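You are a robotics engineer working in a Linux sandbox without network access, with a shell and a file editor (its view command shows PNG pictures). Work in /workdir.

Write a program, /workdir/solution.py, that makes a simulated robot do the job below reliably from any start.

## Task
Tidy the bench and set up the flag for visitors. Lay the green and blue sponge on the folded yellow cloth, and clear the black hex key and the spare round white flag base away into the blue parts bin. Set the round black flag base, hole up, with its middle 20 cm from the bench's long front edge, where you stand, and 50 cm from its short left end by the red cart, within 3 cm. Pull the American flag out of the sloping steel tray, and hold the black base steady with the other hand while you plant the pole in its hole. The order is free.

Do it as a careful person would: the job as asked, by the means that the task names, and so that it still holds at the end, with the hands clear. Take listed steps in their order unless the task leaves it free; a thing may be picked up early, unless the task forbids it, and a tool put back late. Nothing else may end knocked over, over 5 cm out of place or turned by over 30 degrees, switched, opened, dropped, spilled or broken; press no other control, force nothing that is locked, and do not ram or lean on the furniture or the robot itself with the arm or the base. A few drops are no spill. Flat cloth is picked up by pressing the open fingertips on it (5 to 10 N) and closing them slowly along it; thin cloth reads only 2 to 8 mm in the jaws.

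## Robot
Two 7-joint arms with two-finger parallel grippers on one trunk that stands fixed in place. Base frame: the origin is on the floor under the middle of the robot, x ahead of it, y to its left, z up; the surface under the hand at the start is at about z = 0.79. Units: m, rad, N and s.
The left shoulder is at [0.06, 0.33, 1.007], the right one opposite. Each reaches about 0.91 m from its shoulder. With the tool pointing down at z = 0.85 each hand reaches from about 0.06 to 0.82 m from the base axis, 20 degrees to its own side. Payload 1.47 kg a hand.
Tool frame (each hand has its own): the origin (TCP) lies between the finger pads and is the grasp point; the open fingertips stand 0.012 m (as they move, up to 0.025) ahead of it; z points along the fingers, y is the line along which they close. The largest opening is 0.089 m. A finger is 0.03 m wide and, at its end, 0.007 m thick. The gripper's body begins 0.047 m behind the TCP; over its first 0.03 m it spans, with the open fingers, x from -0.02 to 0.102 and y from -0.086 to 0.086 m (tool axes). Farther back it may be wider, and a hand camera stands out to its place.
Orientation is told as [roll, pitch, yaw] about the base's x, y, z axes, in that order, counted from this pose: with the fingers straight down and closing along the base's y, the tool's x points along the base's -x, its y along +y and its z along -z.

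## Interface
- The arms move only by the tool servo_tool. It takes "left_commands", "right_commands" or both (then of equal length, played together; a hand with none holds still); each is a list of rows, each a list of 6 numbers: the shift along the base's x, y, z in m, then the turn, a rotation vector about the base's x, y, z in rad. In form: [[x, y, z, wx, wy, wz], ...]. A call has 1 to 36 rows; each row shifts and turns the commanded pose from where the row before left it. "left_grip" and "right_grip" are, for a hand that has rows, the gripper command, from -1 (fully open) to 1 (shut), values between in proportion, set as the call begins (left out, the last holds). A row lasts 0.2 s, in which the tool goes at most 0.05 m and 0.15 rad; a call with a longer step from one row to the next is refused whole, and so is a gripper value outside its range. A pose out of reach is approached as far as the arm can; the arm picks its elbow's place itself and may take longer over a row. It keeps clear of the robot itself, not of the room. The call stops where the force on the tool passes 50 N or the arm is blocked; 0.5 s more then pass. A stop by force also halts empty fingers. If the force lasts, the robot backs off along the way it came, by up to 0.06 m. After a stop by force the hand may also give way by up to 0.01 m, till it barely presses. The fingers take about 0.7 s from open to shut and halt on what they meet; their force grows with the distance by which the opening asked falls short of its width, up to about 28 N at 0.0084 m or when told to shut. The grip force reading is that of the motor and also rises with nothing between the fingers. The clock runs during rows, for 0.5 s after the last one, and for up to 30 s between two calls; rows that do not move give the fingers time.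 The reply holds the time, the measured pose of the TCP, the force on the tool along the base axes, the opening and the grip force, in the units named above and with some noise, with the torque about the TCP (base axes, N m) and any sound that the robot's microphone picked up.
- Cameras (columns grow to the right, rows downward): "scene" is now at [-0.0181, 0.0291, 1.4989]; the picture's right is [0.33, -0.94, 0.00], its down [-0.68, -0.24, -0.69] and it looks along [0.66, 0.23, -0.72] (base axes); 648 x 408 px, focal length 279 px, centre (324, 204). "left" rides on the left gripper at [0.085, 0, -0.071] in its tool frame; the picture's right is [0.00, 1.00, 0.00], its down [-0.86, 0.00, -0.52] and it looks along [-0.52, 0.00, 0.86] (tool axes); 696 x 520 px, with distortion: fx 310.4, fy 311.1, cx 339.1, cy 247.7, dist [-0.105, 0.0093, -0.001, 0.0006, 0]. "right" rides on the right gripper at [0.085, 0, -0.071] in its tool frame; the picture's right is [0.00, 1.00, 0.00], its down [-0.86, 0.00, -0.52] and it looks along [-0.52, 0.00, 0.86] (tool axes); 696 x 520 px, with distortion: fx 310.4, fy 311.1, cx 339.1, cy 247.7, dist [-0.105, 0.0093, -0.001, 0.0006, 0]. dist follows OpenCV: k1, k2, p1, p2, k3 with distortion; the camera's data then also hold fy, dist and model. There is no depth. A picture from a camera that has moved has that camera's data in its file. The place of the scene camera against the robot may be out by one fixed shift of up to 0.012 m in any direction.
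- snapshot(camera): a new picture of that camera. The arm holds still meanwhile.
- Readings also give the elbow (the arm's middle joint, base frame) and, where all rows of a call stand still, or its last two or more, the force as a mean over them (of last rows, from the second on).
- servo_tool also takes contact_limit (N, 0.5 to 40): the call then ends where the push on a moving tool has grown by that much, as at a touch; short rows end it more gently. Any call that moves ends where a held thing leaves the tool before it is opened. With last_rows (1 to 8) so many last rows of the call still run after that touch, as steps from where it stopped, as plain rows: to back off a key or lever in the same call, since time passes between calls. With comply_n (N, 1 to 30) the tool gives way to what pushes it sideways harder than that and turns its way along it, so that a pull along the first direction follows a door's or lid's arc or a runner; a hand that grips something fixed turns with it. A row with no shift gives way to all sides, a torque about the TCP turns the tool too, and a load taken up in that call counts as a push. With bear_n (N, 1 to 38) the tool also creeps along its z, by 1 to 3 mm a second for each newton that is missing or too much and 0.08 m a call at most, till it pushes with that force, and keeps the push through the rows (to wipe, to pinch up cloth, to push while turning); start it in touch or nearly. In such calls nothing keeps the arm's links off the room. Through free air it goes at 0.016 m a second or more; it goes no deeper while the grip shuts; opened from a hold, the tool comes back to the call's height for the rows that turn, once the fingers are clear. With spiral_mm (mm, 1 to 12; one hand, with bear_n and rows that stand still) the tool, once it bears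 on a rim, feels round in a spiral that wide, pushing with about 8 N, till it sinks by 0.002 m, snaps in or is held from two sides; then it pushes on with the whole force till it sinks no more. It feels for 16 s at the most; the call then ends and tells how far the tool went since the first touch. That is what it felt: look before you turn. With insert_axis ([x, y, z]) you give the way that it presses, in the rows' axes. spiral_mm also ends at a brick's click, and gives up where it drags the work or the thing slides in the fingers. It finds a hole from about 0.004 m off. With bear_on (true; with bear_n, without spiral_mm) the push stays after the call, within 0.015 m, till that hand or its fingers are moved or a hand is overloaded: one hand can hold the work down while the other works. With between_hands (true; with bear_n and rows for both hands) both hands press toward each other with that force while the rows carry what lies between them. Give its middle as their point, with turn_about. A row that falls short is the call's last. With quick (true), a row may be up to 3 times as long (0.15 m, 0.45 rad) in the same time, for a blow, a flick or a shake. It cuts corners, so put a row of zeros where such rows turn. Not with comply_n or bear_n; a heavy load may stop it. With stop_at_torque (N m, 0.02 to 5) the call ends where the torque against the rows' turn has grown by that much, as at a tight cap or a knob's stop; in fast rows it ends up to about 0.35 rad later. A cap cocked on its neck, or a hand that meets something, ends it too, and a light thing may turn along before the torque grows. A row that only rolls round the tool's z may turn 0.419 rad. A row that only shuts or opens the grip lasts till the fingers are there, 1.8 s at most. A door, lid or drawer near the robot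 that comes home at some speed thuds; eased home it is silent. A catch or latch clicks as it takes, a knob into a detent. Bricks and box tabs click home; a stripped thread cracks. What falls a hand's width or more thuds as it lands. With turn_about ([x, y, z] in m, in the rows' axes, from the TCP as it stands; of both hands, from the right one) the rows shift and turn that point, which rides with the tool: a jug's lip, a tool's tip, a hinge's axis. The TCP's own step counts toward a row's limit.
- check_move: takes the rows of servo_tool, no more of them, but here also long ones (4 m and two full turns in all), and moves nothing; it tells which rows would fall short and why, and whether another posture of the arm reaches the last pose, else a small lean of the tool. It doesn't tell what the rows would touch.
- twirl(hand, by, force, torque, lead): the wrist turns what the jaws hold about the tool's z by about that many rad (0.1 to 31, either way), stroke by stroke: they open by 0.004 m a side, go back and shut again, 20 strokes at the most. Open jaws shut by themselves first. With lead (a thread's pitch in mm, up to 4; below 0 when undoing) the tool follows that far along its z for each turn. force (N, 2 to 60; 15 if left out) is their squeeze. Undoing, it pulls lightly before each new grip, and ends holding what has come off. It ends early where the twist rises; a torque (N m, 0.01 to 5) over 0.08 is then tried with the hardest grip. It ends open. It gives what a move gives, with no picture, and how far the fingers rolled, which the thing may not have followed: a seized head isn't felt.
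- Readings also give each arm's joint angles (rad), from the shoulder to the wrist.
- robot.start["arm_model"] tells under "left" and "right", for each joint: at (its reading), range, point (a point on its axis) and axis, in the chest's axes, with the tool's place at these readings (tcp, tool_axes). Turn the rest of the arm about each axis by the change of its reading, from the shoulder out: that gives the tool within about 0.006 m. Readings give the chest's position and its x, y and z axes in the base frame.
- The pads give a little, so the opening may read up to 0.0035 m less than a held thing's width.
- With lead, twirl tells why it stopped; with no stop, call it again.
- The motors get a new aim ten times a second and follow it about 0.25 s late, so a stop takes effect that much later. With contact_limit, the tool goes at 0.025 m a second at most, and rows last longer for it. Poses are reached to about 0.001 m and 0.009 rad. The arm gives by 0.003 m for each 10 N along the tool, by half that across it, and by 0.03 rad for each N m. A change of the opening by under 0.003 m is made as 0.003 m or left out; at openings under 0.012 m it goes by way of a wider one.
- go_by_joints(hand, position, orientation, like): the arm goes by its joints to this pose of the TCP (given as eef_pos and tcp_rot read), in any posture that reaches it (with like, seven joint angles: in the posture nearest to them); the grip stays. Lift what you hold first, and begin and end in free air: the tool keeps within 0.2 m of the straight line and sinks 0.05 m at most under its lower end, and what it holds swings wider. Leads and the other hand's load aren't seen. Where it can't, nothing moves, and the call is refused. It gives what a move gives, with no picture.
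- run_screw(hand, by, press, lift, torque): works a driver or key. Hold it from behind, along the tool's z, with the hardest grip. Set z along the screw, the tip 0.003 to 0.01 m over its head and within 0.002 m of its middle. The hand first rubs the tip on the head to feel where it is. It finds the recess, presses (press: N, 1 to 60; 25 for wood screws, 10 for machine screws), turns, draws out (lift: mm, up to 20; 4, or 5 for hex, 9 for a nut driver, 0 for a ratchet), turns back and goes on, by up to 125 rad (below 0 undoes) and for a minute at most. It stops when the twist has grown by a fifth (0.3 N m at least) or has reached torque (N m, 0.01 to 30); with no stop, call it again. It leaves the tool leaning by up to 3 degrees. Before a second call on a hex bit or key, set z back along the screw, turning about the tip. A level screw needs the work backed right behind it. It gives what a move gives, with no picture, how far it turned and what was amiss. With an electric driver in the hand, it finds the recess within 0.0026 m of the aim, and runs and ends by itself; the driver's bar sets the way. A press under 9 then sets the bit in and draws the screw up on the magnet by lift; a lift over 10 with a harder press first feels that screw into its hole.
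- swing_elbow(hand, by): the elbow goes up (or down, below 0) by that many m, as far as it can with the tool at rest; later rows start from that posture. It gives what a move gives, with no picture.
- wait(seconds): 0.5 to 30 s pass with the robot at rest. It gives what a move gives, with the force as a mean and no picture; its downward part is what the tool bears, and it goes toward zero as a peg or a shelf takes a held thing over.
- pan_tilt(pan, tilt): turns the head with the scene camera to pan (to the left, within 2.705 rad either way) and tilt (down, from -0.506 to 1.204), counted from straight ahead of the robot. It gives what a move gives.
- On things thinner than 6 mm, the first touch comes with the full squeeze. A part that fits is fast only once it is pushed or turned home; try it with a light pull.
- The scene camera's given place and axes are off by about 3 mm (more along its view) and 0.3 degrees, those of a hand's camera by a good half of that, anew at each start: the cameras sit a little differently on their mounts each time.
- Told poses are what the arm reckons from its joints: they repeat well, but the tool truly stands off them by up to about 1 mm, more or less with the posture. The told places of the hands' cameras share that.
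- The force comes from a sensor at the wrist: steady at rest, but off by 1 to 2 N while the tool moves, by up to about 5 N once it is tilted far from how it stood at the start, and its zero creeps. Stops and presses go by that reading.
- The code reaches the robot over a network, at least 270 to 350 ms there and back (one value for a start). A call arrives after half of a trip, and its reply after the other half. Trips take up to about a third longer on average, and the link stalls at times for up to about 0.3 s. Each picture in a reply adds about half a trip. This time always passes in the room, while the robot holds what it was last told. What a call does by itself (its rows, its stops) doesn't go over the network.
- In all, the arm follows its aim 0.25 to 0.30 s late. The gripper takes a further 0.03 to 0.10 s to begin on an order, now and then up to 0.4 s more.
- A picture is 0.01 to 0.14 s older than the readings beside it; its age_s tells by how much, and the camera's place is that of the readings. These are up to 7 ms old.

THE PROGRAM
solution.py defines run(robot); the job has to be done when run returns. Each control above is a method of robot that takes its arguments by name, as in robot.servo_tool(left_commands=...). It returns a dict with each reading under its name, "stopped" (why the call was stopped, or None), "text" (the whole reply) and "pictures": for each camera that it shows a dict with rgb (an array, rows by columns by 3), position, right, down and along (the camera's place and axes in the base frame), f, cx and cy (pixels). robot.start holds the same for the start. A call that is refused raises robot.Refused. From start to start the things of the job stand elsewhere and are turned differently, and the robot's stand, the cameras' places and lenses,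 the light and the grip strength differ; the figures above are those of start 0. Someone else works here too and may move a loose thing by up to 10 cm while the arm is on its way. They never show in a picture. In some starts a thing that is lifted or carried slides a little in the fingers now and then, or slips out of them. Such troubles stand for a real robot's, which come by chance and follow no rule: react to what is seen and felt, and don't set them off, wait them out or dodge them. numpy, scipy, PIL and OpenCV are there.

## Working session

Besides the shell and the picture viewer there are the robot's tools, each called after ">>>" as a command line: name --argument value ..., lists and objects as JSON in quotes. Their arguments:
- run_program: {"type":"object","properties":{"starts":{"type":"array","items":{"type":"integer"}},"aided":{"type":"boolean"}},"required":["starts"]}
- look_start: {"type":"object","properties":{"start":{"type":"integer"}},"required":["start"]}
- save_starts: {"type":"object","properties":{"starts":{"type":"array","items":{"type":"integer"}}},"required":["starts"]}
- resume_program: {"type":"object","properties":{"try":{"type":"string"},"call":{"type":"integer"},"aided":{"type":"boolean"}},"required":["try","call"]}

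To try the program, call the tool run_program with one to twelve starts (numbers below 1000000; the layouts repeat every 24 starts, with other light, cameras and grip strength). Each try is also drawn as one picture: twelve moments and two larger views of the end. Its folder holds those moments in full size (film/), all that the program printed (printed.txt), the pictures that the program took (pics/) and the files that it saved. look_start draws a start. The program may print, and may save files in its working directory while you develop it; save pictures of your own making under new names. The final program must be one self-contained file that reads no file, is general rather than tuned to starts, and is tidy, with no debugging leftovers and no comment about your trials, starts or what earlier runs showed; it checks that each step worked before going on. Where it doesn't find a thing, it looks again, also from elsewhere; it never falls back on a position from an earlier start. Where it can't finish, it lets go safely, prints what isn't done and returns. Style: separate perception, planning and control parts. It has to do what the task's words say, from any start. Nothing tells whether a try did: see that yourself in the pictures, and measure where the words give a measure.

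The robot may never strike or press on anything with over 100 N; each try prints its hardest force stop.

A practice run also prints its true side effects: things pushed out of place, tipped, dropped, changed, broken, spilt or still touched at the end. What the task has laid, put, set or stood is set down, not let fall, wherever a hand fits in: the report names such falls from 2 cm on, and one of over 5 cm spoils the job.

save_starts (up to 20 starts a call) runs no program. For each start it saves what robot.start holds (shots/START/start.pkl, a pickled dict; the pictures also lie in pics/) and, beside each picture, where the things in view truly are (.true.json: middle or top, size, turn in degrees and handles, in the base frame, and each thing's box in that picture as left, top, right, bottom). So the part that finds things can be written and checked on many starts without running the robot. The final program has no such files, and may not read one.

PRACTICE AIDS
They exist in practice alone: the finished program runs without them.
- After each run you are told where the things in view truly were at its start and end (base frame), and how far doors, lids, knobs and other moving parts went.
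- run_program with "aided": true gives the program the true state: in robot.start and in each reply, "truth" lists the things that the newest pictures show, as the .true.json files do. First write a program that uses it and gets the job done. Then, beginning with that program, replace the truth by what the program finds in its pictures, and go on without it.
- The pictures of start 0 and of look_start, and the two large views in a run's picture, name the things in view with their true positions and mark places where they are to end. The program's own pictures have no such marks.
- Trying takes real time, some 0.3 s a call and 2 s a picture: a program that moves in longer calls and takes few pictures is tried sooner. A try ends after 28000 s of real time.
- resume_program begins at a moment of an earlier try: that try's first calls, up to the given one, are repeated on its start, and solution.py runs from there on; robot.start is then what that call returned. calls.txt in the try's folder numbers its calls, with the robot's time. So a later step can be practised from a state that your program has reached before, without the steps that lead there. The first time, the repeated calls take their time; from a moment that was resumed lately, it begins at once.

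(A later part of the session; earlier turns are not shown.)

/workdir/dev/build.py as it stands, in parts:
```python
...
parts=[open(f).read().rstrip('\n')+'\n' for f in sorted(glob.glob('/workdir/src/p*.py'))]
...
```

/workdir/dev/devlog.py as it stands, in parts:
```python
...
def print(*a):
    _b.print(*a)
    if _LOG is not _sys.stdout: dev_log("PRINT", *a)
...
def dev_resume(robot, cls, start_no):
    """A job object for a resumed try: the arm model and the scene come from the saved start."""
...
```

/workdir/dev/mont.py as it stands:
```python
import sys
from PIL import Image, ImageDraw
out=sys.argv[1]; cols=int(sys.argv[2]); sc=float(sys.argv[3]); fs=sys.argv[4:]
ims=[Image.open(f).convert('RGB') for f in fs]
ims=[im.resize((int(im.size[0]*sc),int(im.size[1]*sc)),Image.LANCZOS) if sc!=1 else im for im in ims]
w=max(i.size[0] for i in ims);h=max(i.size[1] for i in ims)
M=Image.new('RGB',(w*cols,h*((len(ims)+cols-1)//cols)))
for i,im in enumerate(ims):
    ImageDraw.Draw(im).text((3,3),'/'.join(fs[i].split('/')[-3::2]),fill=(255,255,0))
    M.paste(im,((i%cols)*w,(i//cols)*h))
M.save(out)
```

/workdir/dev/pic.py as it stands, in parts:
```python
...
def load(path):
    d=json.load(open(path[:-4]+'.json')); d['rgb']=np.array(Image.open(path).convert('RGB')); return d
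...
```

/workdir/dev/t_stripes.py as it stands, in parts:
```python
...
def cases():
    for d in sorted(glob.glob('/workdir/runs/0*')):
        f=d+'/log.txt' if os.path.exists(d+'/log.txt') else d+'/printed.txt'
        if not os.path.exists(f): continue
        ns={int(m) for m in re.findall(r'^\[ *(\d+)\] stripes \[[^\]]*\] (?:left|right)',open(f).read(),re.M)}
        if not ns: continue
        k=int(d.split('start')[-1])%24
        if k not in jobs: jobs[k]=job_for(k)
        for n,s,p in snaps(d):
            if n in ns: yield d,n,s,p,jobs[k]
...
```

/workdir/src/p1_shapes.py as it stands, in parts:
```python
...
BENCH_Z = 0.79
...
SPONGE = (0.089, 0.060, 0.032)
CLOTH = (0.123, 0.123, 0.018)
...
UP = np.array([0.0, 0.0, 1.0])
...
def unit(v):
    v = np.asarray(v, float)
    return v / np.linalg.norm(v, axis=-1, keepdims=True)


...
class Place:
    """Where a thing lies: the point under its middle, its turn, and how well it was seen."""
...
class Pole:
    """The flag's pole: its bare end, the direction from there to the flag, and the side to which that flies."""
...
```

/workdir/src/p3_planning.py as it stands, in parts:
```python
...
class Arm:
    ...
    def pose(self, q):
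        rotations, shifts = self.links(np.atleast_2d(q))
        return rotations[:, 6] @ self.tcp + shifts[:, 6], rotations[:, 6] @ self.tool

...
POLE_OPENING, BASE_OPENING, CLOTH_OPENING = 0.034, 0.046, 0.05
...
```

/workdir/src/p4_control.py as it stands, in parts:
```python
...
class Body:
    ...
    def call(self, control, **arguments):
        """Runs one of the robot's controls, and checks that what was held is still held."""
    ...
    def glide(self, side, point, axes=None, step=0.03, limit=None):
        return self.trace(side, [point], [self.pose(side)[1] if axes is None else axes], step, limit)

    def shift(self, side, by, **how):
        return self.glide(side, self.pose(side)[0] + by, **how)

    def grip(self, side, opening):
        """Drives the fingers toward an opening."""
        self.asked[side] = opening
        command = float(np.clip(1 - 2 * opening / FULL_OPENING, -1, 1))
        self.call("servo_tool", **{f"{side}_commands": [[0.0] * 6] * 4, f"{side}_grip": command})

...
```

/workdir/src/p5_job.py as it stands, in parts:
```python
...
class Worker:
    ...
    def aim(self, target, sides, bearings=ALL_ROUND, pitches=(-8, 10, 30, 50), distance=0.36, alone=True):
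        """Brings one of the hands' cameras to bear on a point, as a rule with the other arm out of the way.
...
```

```bash
cd /workdir; cat src/p4_control.py; cat src/p1_shapes.py
```

```text
# ======================================================================================
# Control
# ======================================================================================

class Mishap(Exception):
    """A step did not end as it should."""


class Refusal(Mishap):
    """The robot would not make a move."""


class NoWay(Mishap):
    """No free way was found for an arm."""


class Slip(Mishap):
    """A hand lost what it held, or is about to."""


class Skew(Mishap):
    """The pole doesn't sit in the hand as it should."""


class DeadEnd(Exception):
    """A task can't be done, however often it is tried."""


class Body:
    """The robot's controls, with its latest readings and what each hand holds."""

    def __init__(self, robot):
        self.robot, self.readings = robot, robot.start
        self.arms = {side: Arm(robot.start, side) for side in SIDES}
        self.holds = dict.fromkeys(SIDES)
        self.asked = dict.fromkeys(SIDES, 0.0)

    def call(self, control, **arguments):
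        """Runs one of the robot's controls, and checks that what was held is still held."""
        try:
            reply = getattr(self.robot, control)(**arguments)
        except self.robot.Refused as refusal:
            dev_log("REFUSED", control, refusal)  #DEV
            raise Refusal(f"a move was refused ({refusal})") from refusal
        if "left_eef_pos" in reply:
            self.readings = reply
        dev_call(self, control, arguments, reply)  #DEV
        for side in SIDES:
            if self.holds[side] and not self.grips(side):
                self.tighten(side)
        return reply

    def tighten(self, side):
        """Shuts the fingers further on a load that seems lost, since it may only have slid."""
        hold, self.holds[side] = self.holds[side], None
        self.grip(side, self.asked[side] - 0.01)
        if not self.grips(side):
            self.grip(side, 0.03)
            raise Slip(f"the {side} hand lost what it held")
        self.holds[side] = hold

    def reading(self, side, name):
        return np.array(self.readings[f"{side}_{name}"], float)

    def joints(self, side):
        return self.reading(side, "joint angles")

    def width(self, side):
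        return float(self.reading(side, "width"))

    def grips(self, side):
        return self.width(side) > 0.0015 and self.reading(side, "grip_force") > 1.5

    def pose(self, side):
        axes = Rotation.from_euler("xyz", self.reading(side, "tcp_rot")).as_matrix() @ TOOL_DOWN
        return self.reading(side, "eef_pos"), axes

    def hand(self, side):
        hold = self.holds[side]
        return Hand(self.width(side), hold.spheres()) if hold else Hand(self.width(side))

    def spheres(self, side):
        return whole_arm(self.arms[side], self.hand(side), self.joints(side), *self.pose(side))

    def own_hand(self, camera):
        """Spheres of the hand on which a camera rides."""
        opening = self.width(camera)
        return carry(np.vstack([finger_spheres(opening), palm_spheres(opening)[:-2]]), *self.pose(camera))

    def in_the_way(self, camera):
        """Spheres of the robot that may hide things from a camera."""
        spheres = [self.own_hand(side) if side == camera else self.spheres(side) for side in SIDES]
        return np.vstack(spheres) + (0, 0, 0, 0.003)

    def picture(self, camera):
        return self.call("snapshot", camera=camera)["pictures"][camera]

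    def trace(self, side, points, axes, step, limit=None):
        """Moves the tool straight from pose to pose; with a limit, only till it touches. True if it got through."""
        poses, rows = [self.pose(side), *zip(points, axes)], []
        for (start, start_axes), (end, end_axes) in zip(poses, poses[1:]):
            shift, spin = end - start, turn_between(start_axes, end_axes)
            count = int(np.ceil(max(np.linalg.norm(shift) / step, np.linalg.norm(spin) / 0.07, 1)))
            rows += [(np.r_[shift, spin] / count).tolist()] * count
        guard = {} if limit is None else {"contact_limit": limit}
        return not any(self.call("servo_tool", **{f"{side}_commands": rows[i:i + 36]}, **guard)["stopped"]
                       for i in range(0, len(rows), 36))

    def check_seat(self, side):
        """A base that slides down between the fingers reads narrower, by the taper of its boss."""
        hold, width = self.holds[side], self.width(side)
        lost = min(hold.width, 2 * BOSS_RADIUS) - width
        if lost > 0.002:
            self.holds[side] = replace(hold, point=hold.point + UP * lost / BOSS_TAPER, width=width)
            raise Slip(f"it slides out of the {side} hand")

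    def carry_along(self, side, points, axes):
        """Takes a load through these poses, a short stretch at a time. True if it got to the last."""
        for i in range(0, len(points), 5):
            through = self.trace(side, points[i:i + 5], axes[i:i + 5], 0.011)
            self.check_seat(side)
            if not through:
                return False
        return np.linalg.norm(self.pose(side)[0] - points[-1]) < 0.008

    def glide(self, side, point, axes=None, step=0.03, limit=None):
        return self.trace(side, [point], [self.pose(side)[1] if axes is None else axes], step, limit)

    def shift(self, side, by, **how):
        return self.glide(side, self.pose(side)[0] + by, **how)

    def grip(self, side, opening):
        """Drives the fingers toward an opening."""
        self.asked[side] = opening
        command = float(np.clip(1 - 2 * opening / FULL_OPENING, -1, 1))
        self.call("servo_tool", **{f"{side}_commands": [[0.0] * 6] * 4, f"{side}_grip": command})

    def let_go(self, side, opening):
        self.holds[side] = None
        self.grip(side, opening)

    def hop(self, side, joints):
        """Goes to a posture by the joints; where that is refused, in halves and at last by the tool.
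        False if the arm reaches the pose in another posture."""
        (point,), (axes,) = self.arms[side].pose(joints)
        angles = Rotation.from_matrix(axes @ TOOL_DOWN).as_euler("xyz")
        try:
            arrived = not self.call("go_by_joints", hand=side, position=point.tolist(),
                                    orientation=angles.tolist(), like=joints.tolist())["stopped"]
        except Refusal:
            if np.abs(joints - self.joints(side)).max() > 0.3:
                return self.hop(side, (joints + self.joints(side)) / 2) and self.hop(side, joints)
            arrived = self.glide(side, point, axes, step=0.015)
        if not arrived:
            raise Mishap(f"the {side} arm was stopped on its way")
        return np.abs(self.joints(side) - joints).max() < 0.5

    def follow(self, side, path):
        """Goes through the postures of a path. False as soon as the arm strays from them."""
        return all(self.hop(side, joints) for joints in split_path(self.arms[side], path))
"""Tidy the bench and plant the flag with a two-armed robot.

The parts, in order: shapes (sizes of the things, the furniture and the hands), perception
(pictures to places), planning (places to arm postures and paths), control (guarded moves)
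and the job itself. Lengths are in m, angles in rad, forces in N, all in the base frame.
"""
import copy
import heapq
import itertools
from contextlib import suppress
from dataclasses import dataclass, field, replace

import cv2
import numpy as np
from numpy.lib.stride_tricks import sliding_window_view
from scipy.spatial import ConvexHull
from scipy.spatial.transform import Rotation

# ======================================================================================
# Shapes
# ======================================================================================

BENCH_Z = 0.79
BENCH_DEPTH, BENCH_LENGTH = 0.76, 1.38
EDGE_TRIM = np.array([0.005, -0.009])
BENCH_COLOUR = np.array([1.04, 1.0, 0.88])
GOAL_ON_BENCH = (0.20, -0.50) + EDGE_TRIM

SPONGE = (0.089, 0.060, 0.032)
CLOTH = (0.123, 0.123, 0.018)
BIN = (0.150, 0.100, 0.065)
BLOCK = (0.055, 0.075, 0.027)
SCALE = (0.215, 0.165, 0.022)
PIN_HEIGHT = 0.105
KEY_LONG, KEY_SHORT, KEY_THICK = 0.0925, 0.0335, 0.005
DISC_RADIUS, DISC_THICK = 0.036, 0.005
BOSS_RADIUS, BOSS_HEIGHT, BOSS_TAPER = 0.009, 0.032, 0.3
HOLE_DEPTH = 0.025
POLE_LENGTH, POLE_BARE, POLE_RADIUS = 0.278, 0.151, 0.0025
POLE_GRIP = 0.10
FULL_OPENING = 0.089
CAMERA_AT = np.array([0.085, 0.0, -0.071])

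UP = np.array([0.0, 0.0, 1.0])
TOOL_DOWN = np.diag([-1.0, 1.0, -1.0])
SIDES = ("left", "right")
HOMES = {"sponge": "cloth", "key": "bin", "white": "bin", "black": None}
THIN = ("key", "flag")
SUPPORTS = {"cloth": (CLOTH[2],), "bin": (0.004, 0.014, 0.024)}


def unit(v):
    v = np.asarray(v, float)
    return v / np.linalg.norm(v, axis=-1, keepdims=True)


def turn(vector):
    return Rotation.from_rotvec(vector).as_matrix()


def turn_between(start, end):
    """Rotation vector that takes the axes `start` to the axes `end`."""
    return Rotation.from_matrix(end @ np.swapaxes(start, -1, -2)).as_rotvec()


def align(a, b):
    """Shortest rotation that takes the direction a to the direction b."""
    axis = np.cross(a, b)
    size = np.linalg.norm(axis)
    return turn(axis / size * np.arctan2(size, a @ b)) if size > 1e-9 else np.eye(3)


def heading(angle):
    return np.array([np.cos(angle), np.sin(angle), 0.0])


def wrap(angle, period=2 * np.pi):
    return (angle + period / 2) % period - period / 2


def tool_axes(yaw, pitch=0.0, roll=0.0):
    """Fingers down, the camera behind them along the heading yaw; pitch swings them ahead."""
    return turn(UP * yaw) @ turn([0, -pitch, 0]) @ turn([roll, 0, 0]) @ TOOL_DOWN


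def box(xs, ys, zs):
    return np.array(list(itertools.product(xs, ys, zs)), float)


def block(size):
    return box((-size[0] / 2, size[0] / 2), (-size[1] / 2, size[1] / 2), (0, size[2]))


def ring(radius, z, count=12):
    a = np.arange(count) * 2 * np.pi / count
    return np.c_[radius * np.cos(a), radius * np.sin(a), np.full(count, z)]


def half_spaces(points):
    return np.unique(ConvexHull(points).equations.round(5), axis=0)


@dataclass
class Place:
    """Where a thing lies: the point under its middle, its turn, and how well it was seen."""
    point: np.ndarray
    yaw: float = 0.0
    quality: float = 1.0
    form: object = None

    def to_base(self, local):
        return np.asarray(local, float) @ turn(UP * self.yaw).T + self.point

    def to_local(self, points):
        return (np.asarray(points, float) - self.point) @ turn(UP * self.yaw)

    def distance(self, other):
        return float(np.linalg.norm((self.point - other.point)[:2]))


@dataclass
class Pole:
    """The flag's pole: its bare end, the direction from there to the flag, and the side to which that flies."""
    tip: np.ndarray
    axis: np.ndarray
    fly: np.ndarray

    @classmethod
    def lying(cls, place):
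        """The pole level, with the spot at which it is gripped over a place."""
        return cls(place.to_base((-POLE_GRIP, 0, POLE_RADIUS)), heading(place.yaw), heading(place.yaw + np.pi / 2))

    def at(self, distance):
        return self.tip + np.multiply.outer(distance, self.axis)

    def out_of(self, point, axes):
        """The pole, given in a tool's frame, in the base frame."""
        return Pole(axes @ self.tip + point, axes @ self.axis, axes @ self.fly)

    def into(self, point, axes):
        return Pole((self.tip - point) @ axes, self.axis @ axes, self.fly @ axes)

    def spheres(self):
        along = np.linspace(0.004, POLE_LENGTH, 24)
        return np.c_[self.at(along), np.where(along > POLE_BARE, 0.012, 0.004)]

    def parts(self):
        """The convex parts of the pole and of the room that its cloth may take."""
        hem = [self.at(height) + 0.12 * turn(self.axis * a) @ self.fly
               for height in (0.09, 0.2) for a in (-0.65, 0, 0.65)]
        cores = self.at(np.array([0, POLE_LENGTH])), np.vstack([self.at(np.array([POLE_BARE, POLE_LENGTH])), hem])
        return [(core[:, None] + box(*[(-0.004, 0.004)] * 3)).reshape(-1, 3) for core in cores]


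# Convex parts in each thing's own frame. The bin's front wall, at its +x end, is low; but a picture
# may not tell the ends apart, so the hands keep clear of a full wall at either.
BIN_WALLS = [box((-0.075, 0.075), (0.045, 0.050), (0, BIN[2])),
             box((-0.075, 0.075), (-0.050, -0.045), (0, BIN[2])),
             box((-0.075, -0.061), (-0.050, 0.050), (0, BIN[2])),
             box((0.061, 0.075), (-0.050, 0.050), (0, BIN[2]))]
BIN_AS_SEEN = BIN_WALLS[:3] + [box((0.069, 0.075), (-0.050, 0.050), (0, 0.035)), block((0.14, 0.09, 0.005))]
BASE_PARTS = [np.vstack([ring(DISC_RADIUS, 0), ring(DISC_RADIUS, DISC_THICK + 0.002)]),
              np.vstack([ring(0.013, DISC_THICK, 8), ring(BOSS_RADIUS, BOSS_HEIGHT, 8)])]
PARTS = {"sponge": [block(SPONGE)], "cloth": [block(CLOTH)], "bin": BIN_WALLS,
         "white": BASE_PARTS, "black": BASE_PARTS, "scale": [block(SCALE)],
         "block": [block(BLOCK), box((0.006, 0.028), (-0.036, 0.036), (0, PIN_HEIGHT))]}

# Fixed furniture in the bench's frame: the origin is its front left corner, x runs from
# the front edge to the back and y to the left, so the top lies at negative y.
TRAY = [np.vstack([box((0.440, 0.78), (-0.285,), (0, 0.205)),
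                   box((0.440, 0.78), (0.135,), (0, 0.095))]),
        np.array([(x, y, z + dz) for dz in (0, 0.038) for x, y, z in (
            (0.441, -0.27, 0.143), (0.443, -0.317, 0.156), (0.487, -0.375, 0.171),
            (0.71, -0.44, 0.190), (0.78, -0.39, 0.176), (0.78, -0.27, 0.143))])]
SURROUNDS = [box((0.527, 0.541), (-0.19, -0.162), (0, 0.23)),
             box((0.56, 0.574), (-0.125, -0.035), (0, 0.215)),
             box((0.46, 0.474), (0.048, 0.125), (0, 0.167)),
             box((0.35, 0.85), (0.0, 0.45), (0, 0.06)),
             box((0.35, 0.78), (-1.20, -0.88), (0, 0.13)),
             box((0.22, 0.78), (-1.45, -1.17), (0, 0.33))]
TRAY_HEIGHT = 0.18
OVER_TRAY = box((0.43, 0.58), (-0.33, -0.08), (0.14, 0.46))
LOW_OVER_BENCH = box((0.0, 0.6), (-0.9, 0.0), (0.0, 0.21))
TRAY_TOP_CORNER, TRAY_NORMAL, TRAY_FLY = (0.48, -0.275, 0.155), (0.0, 0.259, 0.966), (0.8, 0.6, 0.0)

# The robot's own stand and head, in the base frame.
TRUNK = [box((-0.15, 0.17), (-0.45, 0.45), (0.0, 0.76)), box((-0.10, 0.06), (-0.07, 0.11), (0.7, 1.58)),
         box((-0.01, 0.13), (0.26, 0.40), (0.7, 0.88)), box((-0.01, 0.13), (-0.40, -0.26), (0.7, 0.88))]


def parts_of(name, place, margin=0.0):
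    """The convex parts of a thing where it lies, each widened by the margin."""
    if name == "sponge":
        parts = [block(place.form)]
    elif name == "key":
        half, thick = KEY_LONG / 2, KEY_THICK / 2
        parts = [box((-half, half), (-thick, thick), (0, KEY_THICK)),
                 box((half - thick, half + thick), (0, place.form * KEY_SHORT), (0, KEY_THICK))]
    else:
        parts = PARTS[name]
    if margin:
        parts = [(part[:, None] + ring(margin, 0, 4)).reshape(-1, 3) for part in parts]
    return [place.to_base(part) for part in parts]


def fingertip(opening):
    """How far the fingertips stand ahead of the TCP."""
    return float(np.interp(opening, (0, 0.022, 0.044, 0.067, 0.089),
                           (0.0245, 0.0252, 0.0235, 0.0194, 0.0123)))


def finger_spheres(opening):
    tip, half = fingertip(opening), opening / 2
    spheres = []
    for s in (-1, 1):
        spheres += [(x, s * (half + 0.003), tip - 0.004, 0.004) for x in (-0.011, 0, 0.011)]
        spheres += [(x, s * (half + 0.006), tip - back, 0.007)
                    for x in (-0.008, 0.008) for back in (0.015, 0.030)]
    return np.array(spheres)


def palm_spheres(opening):
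    """Links, body, camera and flange of a hand, as rows of x, y, z and radius."""
    tip = fingertip(opening)
    joint = np.array([opening / 2 + 0.009, tip - 0.044])
    knuckle = np.array([np.interp(opening, (0, 0.044, 0.089), (0.045, 0.064, 0.078)),
                        tip - np.interp(opening, (0, 0.044, 0.089), (0.064, 0.071, 0.077))])
    links = [joint + t * (knuckle - joint) for t in (0, 0.33, 0.67, 1)]
    spheres = [(0, s * y, z, 0.009) for s in (-1, 1) for y, z in links]
    spheres += [(x, y, -0.058, 0.012) for x in (-0.009, 0.019) for y in np.linspace(-0.04, 0.04, 5)]
    spheres += [(0.004, y, -0.078, 0.029) for y in (-0.026, 0, 0.026)]
    spheres += [(0.001, y, z, r) for y in (-0.014, 0.014) for z, r in ((-0.105, 0.035), (-0.135, 0.038))]
    spheres += [(0, 0, -0.175, 0.044), (0, 0.046, -0.162, 0.013), (0, -0.046, -0.162, 0.013),
                (-0.042, 0, -0.091, 0.018), (-0.042, 0, -0.108, 0.018),
                (0.055, 0, -0.107, 0.009), (0.091, 0, -0.080, 0.019)]
    return np.array(spheres)


def carry(spheres, point, axes):
    """Spheres given in a tool's frame, in the base frame."""
    return np.c_[spheres[:, :3] @ axes.T + point, spheres[:, 3]]
```

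```bash
cd /workdir; cat dev/devlog.py; cat dev/exp16.py; cat dev/build.py; sed -n 138,152p runs/079_start378/calls.txt | cut -c1-200
```

```text
import time as _time, pickle as _pickle
np.set_printoptions(precision=4, suppress=True, linewidth=220)
DEV = {"n": 0, "truth": {}, "t0": _time.process_time(), "pics": 0, "bench_y": None}
import builtins as _b, os as _os, sys as _sys
_LOG = _sys.stdout if _os.environ.get("DEVOUT") or _os.getcwd() == "/workdir" and __name__ == "solution" else open("log.txt", "w", buffering=1)
def dev_log(*a):
    _b.print(f"[{DEV['n']:3d}]", *a, file=_LOG)
def print(*a):
    _b.print(*a)
    if _LOG is not _sys.stdout: dev_log("PRINT", *a)
def dev_truth(reply):
    tr = reply.get("truth") if hasattr(reply, "get") else None
    if not tr: return
    things = tr["things"] if isinstance(tr, dict) and "things" in tr else tr
    if isinstance(things, dict): things = [t for v in things.values() for t in (v["things"] if isinstance(v, dict) else v)]
    for t in things:
        if not isinstance(t, dict): continue
        n = {'folded cleaning cloth': 'cloth', 'parts bin': 'bin', 'hex key': 'key', 'pin block': 'block', 'small american flag': 'flag', "black stand's hole": 'hole'}.get(t["name"], t["name"])
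        if n == 'flag desk stand': DEV["truth"].setdefault('_stands', []).append(t); DEV["truth"]['_stands'] = DEV["truth"]['_stands'][-2:]
        DEV["truth"][n] = t
def dev_call(body, control, args, reply):
    DEV["n"] += 1
    dev_truth(reply)
    if control == "snapshot":
        cam = args["camera"]
        _pickle.dump({"readings": {k: v for k, v in body.readings.items() if k not in ("pictures", "text")}, "truth": reply.get("truth"), "holds": {s: h and dict(h.__dict__, place=getattr(h, 'place', None) and h.place.__dict__) for s, h in body.holds.items()}}, open(f"state_{DEV['n']:03d}.pkl", "wb"))
        dev_log("   snap", cam); return
    side = args.get("hand") or ("left" if "left_commands" in args else "right")
    extra = {k: (round(v, 2) if isinstance(v, float) else v) for k, v in args.items() if k not in ("hand", "position", "orientation", "like", "left_commands", "right_commands")}
    sound = [l for l in reply["text"].split("\n") if "sound" in l.lower() or "heard" in l.lower() or "spiral" in l.lower() or "felt" in l.lower()]
    dev_log("  ", control[:5], side[0], extra or "", "p", body.reading(side, "eef_pos"), "w", body.width(side), "gf", body.reading(side, "grip_force"), "F", body.reading(side, "ft_force"), "t", reply["time"], "cpu", round(_time.process_time() - DEV["t0"]), ("STOP " + str(reply["stopped"])) if reply["stopped"] else "", sound or "")
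def dev_seen(job, name, place):
    if not DEV["truth"]: dev_truth(job.start)
    if place is None: return dev_log("seen", name, None)
    T = DEV["truth"]; t = T.get(name); e = ""
    if name in ("white", "black") and T.get('_stands'):
        t = min(T['_stands'], key=lambda t: np.linalg.norm(np.array(t["centre"][:2]) - place.point[:2]))
    if t and "centre" in t:
        c = np.array(t["centre"][:2])
        if name == "key" and "yaw" in t: c = c + .0155 * heading(np.radians(t['yaw'] - 90))[:2] - .001 * heading(np.radians(t['yaw']))[:2]
        e = f"err {np.round((place.point[:2] - c) * 1e3, 1)} tyaw {t.get('yaw')} tilt {t.get('tilt')}"
    dev_log("seen", name, place.point, f"yaw {np.degrees(place.yaw):.0f} q {place.quality:.2f}", place.form, e)
def dev_bench(job):
    dev_log("bench", job.scene.bench.point, round(np.degrees(job.scene.bench.yaw), 2), "goal", job.scene.goal())
def dev_plan(name, side, st, relay=False):
    z = st.axes[:, 2]
    dev_log("PLAN", name, side, "relay" if relay else "", "cost", round(float(st.cost), 2), st.point, "z", np.round(z, 2), "x", np.round(st.axes[:, 0], 2), "back", st.back, "q", np.round(st.joints, 2))
def dev_resume(robot, cls, start_no):
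    """A job object for a resumed try: the arm model and the scene come from the saved start."""
    class Fake:
        Refused = robot.Refused
        start = _pickle.load(open(f"/workdir/shots/{start_no}/start.pkl", "rb"))
    job = cls(Fake()); pictures = [Fake.start["pictures"][s] for s in SIDES]
    job.scene = Scene(job.bench_from(dict(zip(SIDES, pictures))))
    job.notice(FINDERS, [job.view(s, p) for s, p in zip(SIDES, pictures)])
    job.body.robot = robot; job.body.call("wait", seconds=0.5)
    return job
def dev_pole(what, pole):
    t = DEV["truth"].get("flag")
    dev_log("pole", what, pole.tip, pole.axis, "centre", pole.at(0.139), "truth", t and (t["centre"], t.get("tilt")), DEV["truth"].get("hole", {}).get("top"))
def dev_trace(trouble):
    import traceback
    if not isinstance(trouble, Mishap): print("CRASH", traceback.format_exc())
def dev_gap(s, p, cost, gap):
    if DEV.get("gaps"): _b.print("   pair", round(np.degrees(s.target)), round(np.degrees(p.target)), round(float(cost), 2), round(float(gap), 4))
def run(robot):
    """Practice: the flag is let go over the tray; the arguments come from a queue."""
    import json
    q = json.load(open("/workdir/dev/queue.json")); args = q.pop(0); json.dump(q, open("/workdir/dev/queue.json", "w"))
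    print(args)
    job = dev_resume(robot, Job, args.get("start", 11)); sc, body = job.scene, job.body
    sc.places.pop("key", None); sc.places.pop("white", None)
    sc.places["sponge"] = Place(sc.places["cloth"].point + UP * CLOTH[2], 0.0, 1.0, SPONGE)
    sc.places["black"] = Place(sc.goal())
    job.undone = {"flag": "no"}
    if "pull" in args:
        body.shift("left", unit(TRAY_NORMAL) * args["pull"], step=0.004)
        if args.get("out"): body.shift("left", -args["out"] * heading(sc.bench.yaw + args.get("dir", 0.4)), step=0.015)
        body.grip("left", POLE_OPENING); body.shift("left", -0.07 * unit(body.pose("left")[1][:, 2] * (1, 1, 0.5)), step=0.005, limit=6)
    job.flag_left_tray = args.get("pull", args.get("left", 0)) >= 0.06
    if job.flag_left_tray: sc.flag_solids = []
    if args.get("look"):
        try: job.search_flag()
        except Mishap as m: print(m)
        t = DEV["truth"].get("flag"); print(t, t and sc.bench.to_local(t["centre"]))
    else:
        job.attempt(("flag",)); job.make_safe(); print(job.undone)
import sys,glob,re
final='final' in sys.argv
parts=[open(f).read().rstrip('\n')+'\n' for f in sorted(glob.glob('/workdir/src/p*.py'))]
if final:
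    s='\n\n'.join(parts); s=''.join(l for l in s.splitlines(True) if not l.rstrip().endswith('#DEV'))
else:
    s='\n\n'.join(parts[:1]+[open('/workdir/dev/devlog.py').read()]+parts[1:])
    for a in sys.argv[1:]:
        if a.endswith('.py'): s+='\n\n'+open(a).read()
compile(s,'solution.py','exec'); open('/workdir/solution.py','w').write(s); print(len(s.splitlines()),'lines')
138 327.1 s snapshot
139 328.7 s servo_tool
140 331.7 s servo_tool
141 335.5 s servo_tool
142 337.4 s servo_tool
143 340.0 s servo_tool
144 341.9 s servo_tool
145 344.0 s servo_tool
146 346.1 s servo_tool
147 348.0 s servo_tool
148 349.9 s go_by_joints
149 352.0 s go_by_joints
150 354.0 s go_by_joints
151 354.4 s snapshot
152 357.9 s go_by_joints
```

```bash
cd /workdir; for f in runs/07[3-9]_*/log.txt; do grep -H "PLAN steady\|PLAN plant\|pole standing" $f | sed -E 's/ x \[[^]]*\] back \[[^]]*\] q.*//; s/runs\///; s/\/log.txt//' | awk '{print}' ; done | grep -A2 -E "steady.*z \[-0\.[4-7]" | cut -c1-200
```

```text
078_start350:[103] PLAN steady right  cost 0.16 [0.3678 0.075  0.837 ] z [-0.69  0.25 -0.68]
078_start350:[103] PLAN plant left  cost 0.68 [0.3644 0.0844 0.9035] z [ 0.13 -0.73 -0.67]
078_start350:[166] pole standing [0.3624 0.0786 0.8005] [0.0463 0.0117 0.9989] centre [0.3688 0.0802 0.9393] truth ([0.369, 0.08, 0.937], 3) [0.362, 0.078, 0.797]
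--
078_start354:[110] PLAN steady right  cost 0.17 [0.469  0.0757 0.837 ] z [-0.63  0.37 -0.68]
078_start354:[110] PLAN plant left  cost 0.61 [0.4648 0.0837 0.9044] z [ 0.   -0.74 -0.67]
078_start354:[151] pole standing [0.4664 0.0816 0.8015] [ 0.0378 -0.0407  0.9985] centre [0.4716 0.076  0.9403] truth ([0.472, 0.073, 0.937], 3) [0.467, 0.077, 0.797]
--
078_start357:[189] PLAN steady right  cost 0.17 [ 0.5679 -0.1292  0.837 ] z [-0.47  0.56 -0.68]
078_start357:[189] PLAN plant left  cost 1.68 [ 0.5753 -0.1035  0.8996] z [-0.3  -0.84 -0.46]
078_start357:[234] pole standing [ 0.5662 -0.1306  0.7977] [0.0071 0.0469 0.9989] centre [ 0.5672 -0.1241  0.9365] truth ([0.565, -0.118, 0.937], 3) [0.565, -0.124, 0.797]
--
078_start359:[102] PLAN steady right  cost 0.15 [ 0.5191 -0.1765  0.837 ] z [-0.63  0.37 -0.68]
078_start359:[102] PLAN plant left  cost 0.43 [ 0.5167 -0.1666  0.9044] z [ 0.   -0.74 -0.67]
078_start359:[144] pole standing [ 0.5135 -0.1735  0.7981] [0.0487 0.0099 0.9988] centre [ 0.5203 -0.1721  0.9369] truth ([0.522, -0.173, 0.937], 3) [0.515, -0.175, 0.797]
--
079_start365:[127] PLAN steady right  cost 0.19 [0.4689 0.1756 0.837 ] z [-0.56  0.47 -0.68]
079_start365:[127] PLAN plant left  cost 1.03 [0.4583 0.1754 0.9044] z [ 0.7   0.25 -0.67]
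079_start365:[172] pole standing [0.4658 0.1798 0.7996] [0.0171 0.0306 0.9994] centre [0.4682 0.184  0.9385] truth ([0.47, 0.181, 0.937], 2) [0.468, 0.177, 0.797]
--
079_start374:[119] PLAN steady right  cost 0.16 [0.3679 0.0703 0.837 ] z [-0.69  0.25 -0.68]
079_start374:[119] PLAN plant left  cost 0.68 [0.3643 0.0793 0.9052] z [ 0.13 -0.73 -0.67]
079_start374:[186] pole standing [0.3611 0.0756 0.7977] [0.0414 0.0109 0.9991] centre [0.3668 0.0771 0.9366] truth ([0.367, 0.076, 0.937], 3) [0.361, 0.074, 0.797]
--
079_start378:[113] PLAN steady right  cost 0.17 [0.4675 0.0725 0.837 ] z [-0.63  0.37 -0.68]
079_start378:[113] PLAN plant left  cost 0.62 [0.4649 0.0815 0.9049] z [ 0.   -0.74 -0.67]
079_start378:[168] pole standing [0.462  0.0774 0.7997] [ 0.0011 -0.0002  1.    ] centre [0.4621 0.0774 0.9387] truth ([0.506, -0.087, 0.941], 31) [0.462, 0.076, 0.797]
--
079_start383:[102] PLAN steady right  cost 0.15 [ 0.5182 -0.1749  0.837 ] z [-0.63  0.37 -0.68]
079_start383:[102] PLAN plant left  cost 0.44 [ 0.5154 -0.1649  0.905 ] z [ 0.   -0.74 -0.67]
079_start383:[161] pole standing [ 0.5185 -0.1745  0.7987] [-0.0043  0.0023  1.    ] centre [ 0.5179 -0.1742  0.9377] truth ([0.532, -0.332, 0.946], 49) [0.53, -0.185, 0.797]
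```

```bash
cd /workdir; cat > dev/exp19.py <<'EOF'
def run(robot):
    """Practice: watch the right hand leave the base."""
    import json
    q = json.load(open("/workdir/dev/queue.json")); args = q.pop(0); json.dump(q, open("/workdir/dev/queue.json", "w"))
    print(args)
    job = dev_resume(robot, Job, args.get("start", 18)); sc, body = job.scene, job.body
    sc.places.pop("key", None); sc.places.pop("white", None)
    sc.places["sponge"] = Place(sc.places["cloth"].point + UP * CLOTH[2], 0.0, 1.0, SPONGE)
    p, axes = body.pose("right"); base = np.r_[p[:2] + 0.003 * unit(axes[:2, 2]), BENCH_Z]
    sc.places["black"] = Place(base); away = -unit(axes[:, 2] * (1, 1, 0))
    sc.flag_solids = Pole(base + UP * 0.008, UP, away).parts()
    def look():
        r = body.call("snapshot", camera="left")
        print([(t["name"], t.get("centre"), t.get("tilt"), t.get("corners")) for t in r["truth"] if "american" in t["name"] or t["name"] == "flag cloth"] if isinstance(r["truth"], list) else r["truth"])
    b = np.arctan2(away[1], away[0])
    print(job.aim(base + UP * 0.13 + 0.06 * away, ["left"], b - np.pi / 2 + np.array([0, 0.3, -0.3, 0.6]), (54, 45, 62, 35), 0.27, alone=False))
    look()
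    body.grip("right", BASE_OPENING); look()
    back = UP * 0.08 + 0.055 * away
    body.shift("right", back * (0.4, 0.4, 0.15), step=0.005); look()
    body.glide("right", p + back, step=0.015); look()
    body.shift("right", np.array([0.06, -0.183, 0.08]) * 0.3); look()
    body.shift("right", np.array([0.06, -0.183, 0.08]) * 0.3); look()
    body.shift("right", np.array([0.06, -0.183, 0.08]) * 0.4); look()
EOF
echo '[{"start":18}]' > dev/queue.json; python3 dev/build.py dev/exp19.py
```

```text
2919 lines
```

>>> resume_program --try "079_start378" --call 144 --aided true

```text
start 378: the program ran to its end; ended at 364 s after 15 calls; force stops 0; side effects: flag cloth is still touched; picture: runs/080_start378/film.png
truly, at the start (base frame, m): sponge middle [0.606, 0.25, 0.806]; folded cleaning cloth middle [0.419, 0.463, 0.8], turned 167.0 degrees; flag desk stand middle [0.563, 0.105, 0.806], turned -80.0 degrees; demo bench top [0.64, -0.11, 0.79], turned -90.0 degrees; small american flag middle [0.728, 0.332, 1.081], turned 124.0 degrees; black stand's hole top [0.563, 0.105, 0.797], turned -80.0 degrees; flag desk stand middle [0.603, 0.399, 0.806], turned 69.0 degrees; parts bin middle [0.349, 0.068, 0.822], turned 169.0 degrees; hex key middle [0.398, 0.231, 0.792], turned -104.0 degrees; bolt middle [0.364, 0.065, 0.803], turned -101.0 degrees; washer middle [0.323, 0.047, 0.795], turned -101.0 degrees; nut middle [0.331, 0.092, 0.798], turned -101.0 degrees
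truly, at the end (base frame, m): sponge middle [0.414, 0.456, 0.826]; folded cleaning cloth middle [0.419, 0.463, 0.8], turned 167.0 degrees; flag desk stand middle [0.557, 0.023, 0.806], turned -176.0 degrees; demo bench top [0.64, -0.11, 0.79], turned -90.0 degrees; small american flag middle [0.597, -0.09, 0.976], turned -35.0 degrees; black stand's hole top [0.557, 0.023, 0.797], turned -176.0 degrees; flag desk stand middle [0.349, 0.066, 0.821], turned -42.0 degrees; parts bin middle [0.349, 0.068, 0.822], turned 169.0 degrees; hex key middle [0.364, 0.058, 0.796], turned -101.0 degrees; flag cloth middle [0.607, -0.118, 1.071], its own corners [[0.596, -0.088, 0.989], [0.601, -0.146, 1.057], [0.613, -0.173, 1.139], [0.561, -0.059, 1.078]], 31% lying open; locating pin middle [0.598, -0.15, 0.845], turned -90.0 degrees; locating pin middle [0.598, -0.168, 0.845], turned -90.0 degrees; locating pin middle [0.598, -0.186, 0.845], turned -90.0 degrees; locating pin middle [0.598, -0.204, 0.845], turned -90.0 degrees; pin block middle [0.58, -0.177, 0.803], turned -90.0 degrees; kitchen scale tare button middle [0.694, -0.212, 0.809], slid to -0.0 (shut 0.0, open 0.002)
truly, parts that move: button slides from 0 (shut) to 2 (open) mm: -0 at the start, -0 to -0 on the way, -0 at the end; kitchen scale tare button slides from 0 (shut) to 2 (open) mm: -0 at the start, -0 to -0 on the way, -0 at the end
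{'start': 18}
left
[('small american flag', [0.468, 0.079, 0.937], 3, None), ('flag cloth', [0.515, 0.077, 0.973], None, [[0.535, 0.024, 0.987], [0.529, 0.121, 0.943], [0.47, 0.083, 0.949], [0.518, 0.002, 0.961]])]
[('small american flag', [0.468, 0.079, 0.937], 3, None), ('flag cloth', [0.515, 0.077, 0.973], None, [[0.535, 0.024, 0.987], [0.529, 0.121, 0.943], [0.47, 0.083, 0.949], [0.518, 0.002, 0.961]])]
[('small american flag', [0.468, 0.079, 0.937], 3, None), ('flag cloth', [0.523, 0.07, 0.978], None, [[0.549, 0.011, 0.994], [0.537, 0.108, 0.943], [0.471, 0.082, 0.949], [0.54, -0.008, 0.975]])]
[('small american flag', [0.47, 0.08, 0.944], 4, None), ('flag cloth', [0.532, 0.048, 1.013], None, [[0.573, 0.07, 0.978], [0.482, 0.081, 1.049], [0.475, 0.078, 0.956], [0.578, -0.007, 1.059]])]
[('small american flag', [0.532, 0.062, 0.944], 5, None), ('flag cloth', [0.56, 0.008, 1.024], None, [[0.598, -0.019, 1.043], [0.534, 0.057, 0.956], [0.518, 0.026, 1.054], [0.579, -0.05, 1.086]])]
[('small american flag', [0.594, -0.006, 0.95], 20, None), ('flag cloth', [0.594, -0.047, 1.041], None, [[0.616, -0.023, 1.056], [0.583, -0.014, 1.069], [0.591, -0.1, 1.108], [0.606, -0.103, 1.078]])]
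[('small american flag', [0.598, -0.091, 0.976], 31, None), ('flag cloth', [0.605, -0.12, 1.071], None, [[0.641, -0.147, 1.099], [0.548, -0.069, 1.075], [0.548, -0.069, 1.075], [0.63, -0.176, 1.11]])]
```

```bash
cd /workdir; ls runs/080_start378/pics | tail -9; python3 dev/mont.py /tmp/m.png 3 0.9 $(ls runs/080_start378/pics/*left.png | sort -V | tail -7 | head -6)
```

```text
185_left.png
187_left.json
187_left.png
189_left.json
189_left.png
191_left.json
191_left.png
193_left.json
193_left.png
```

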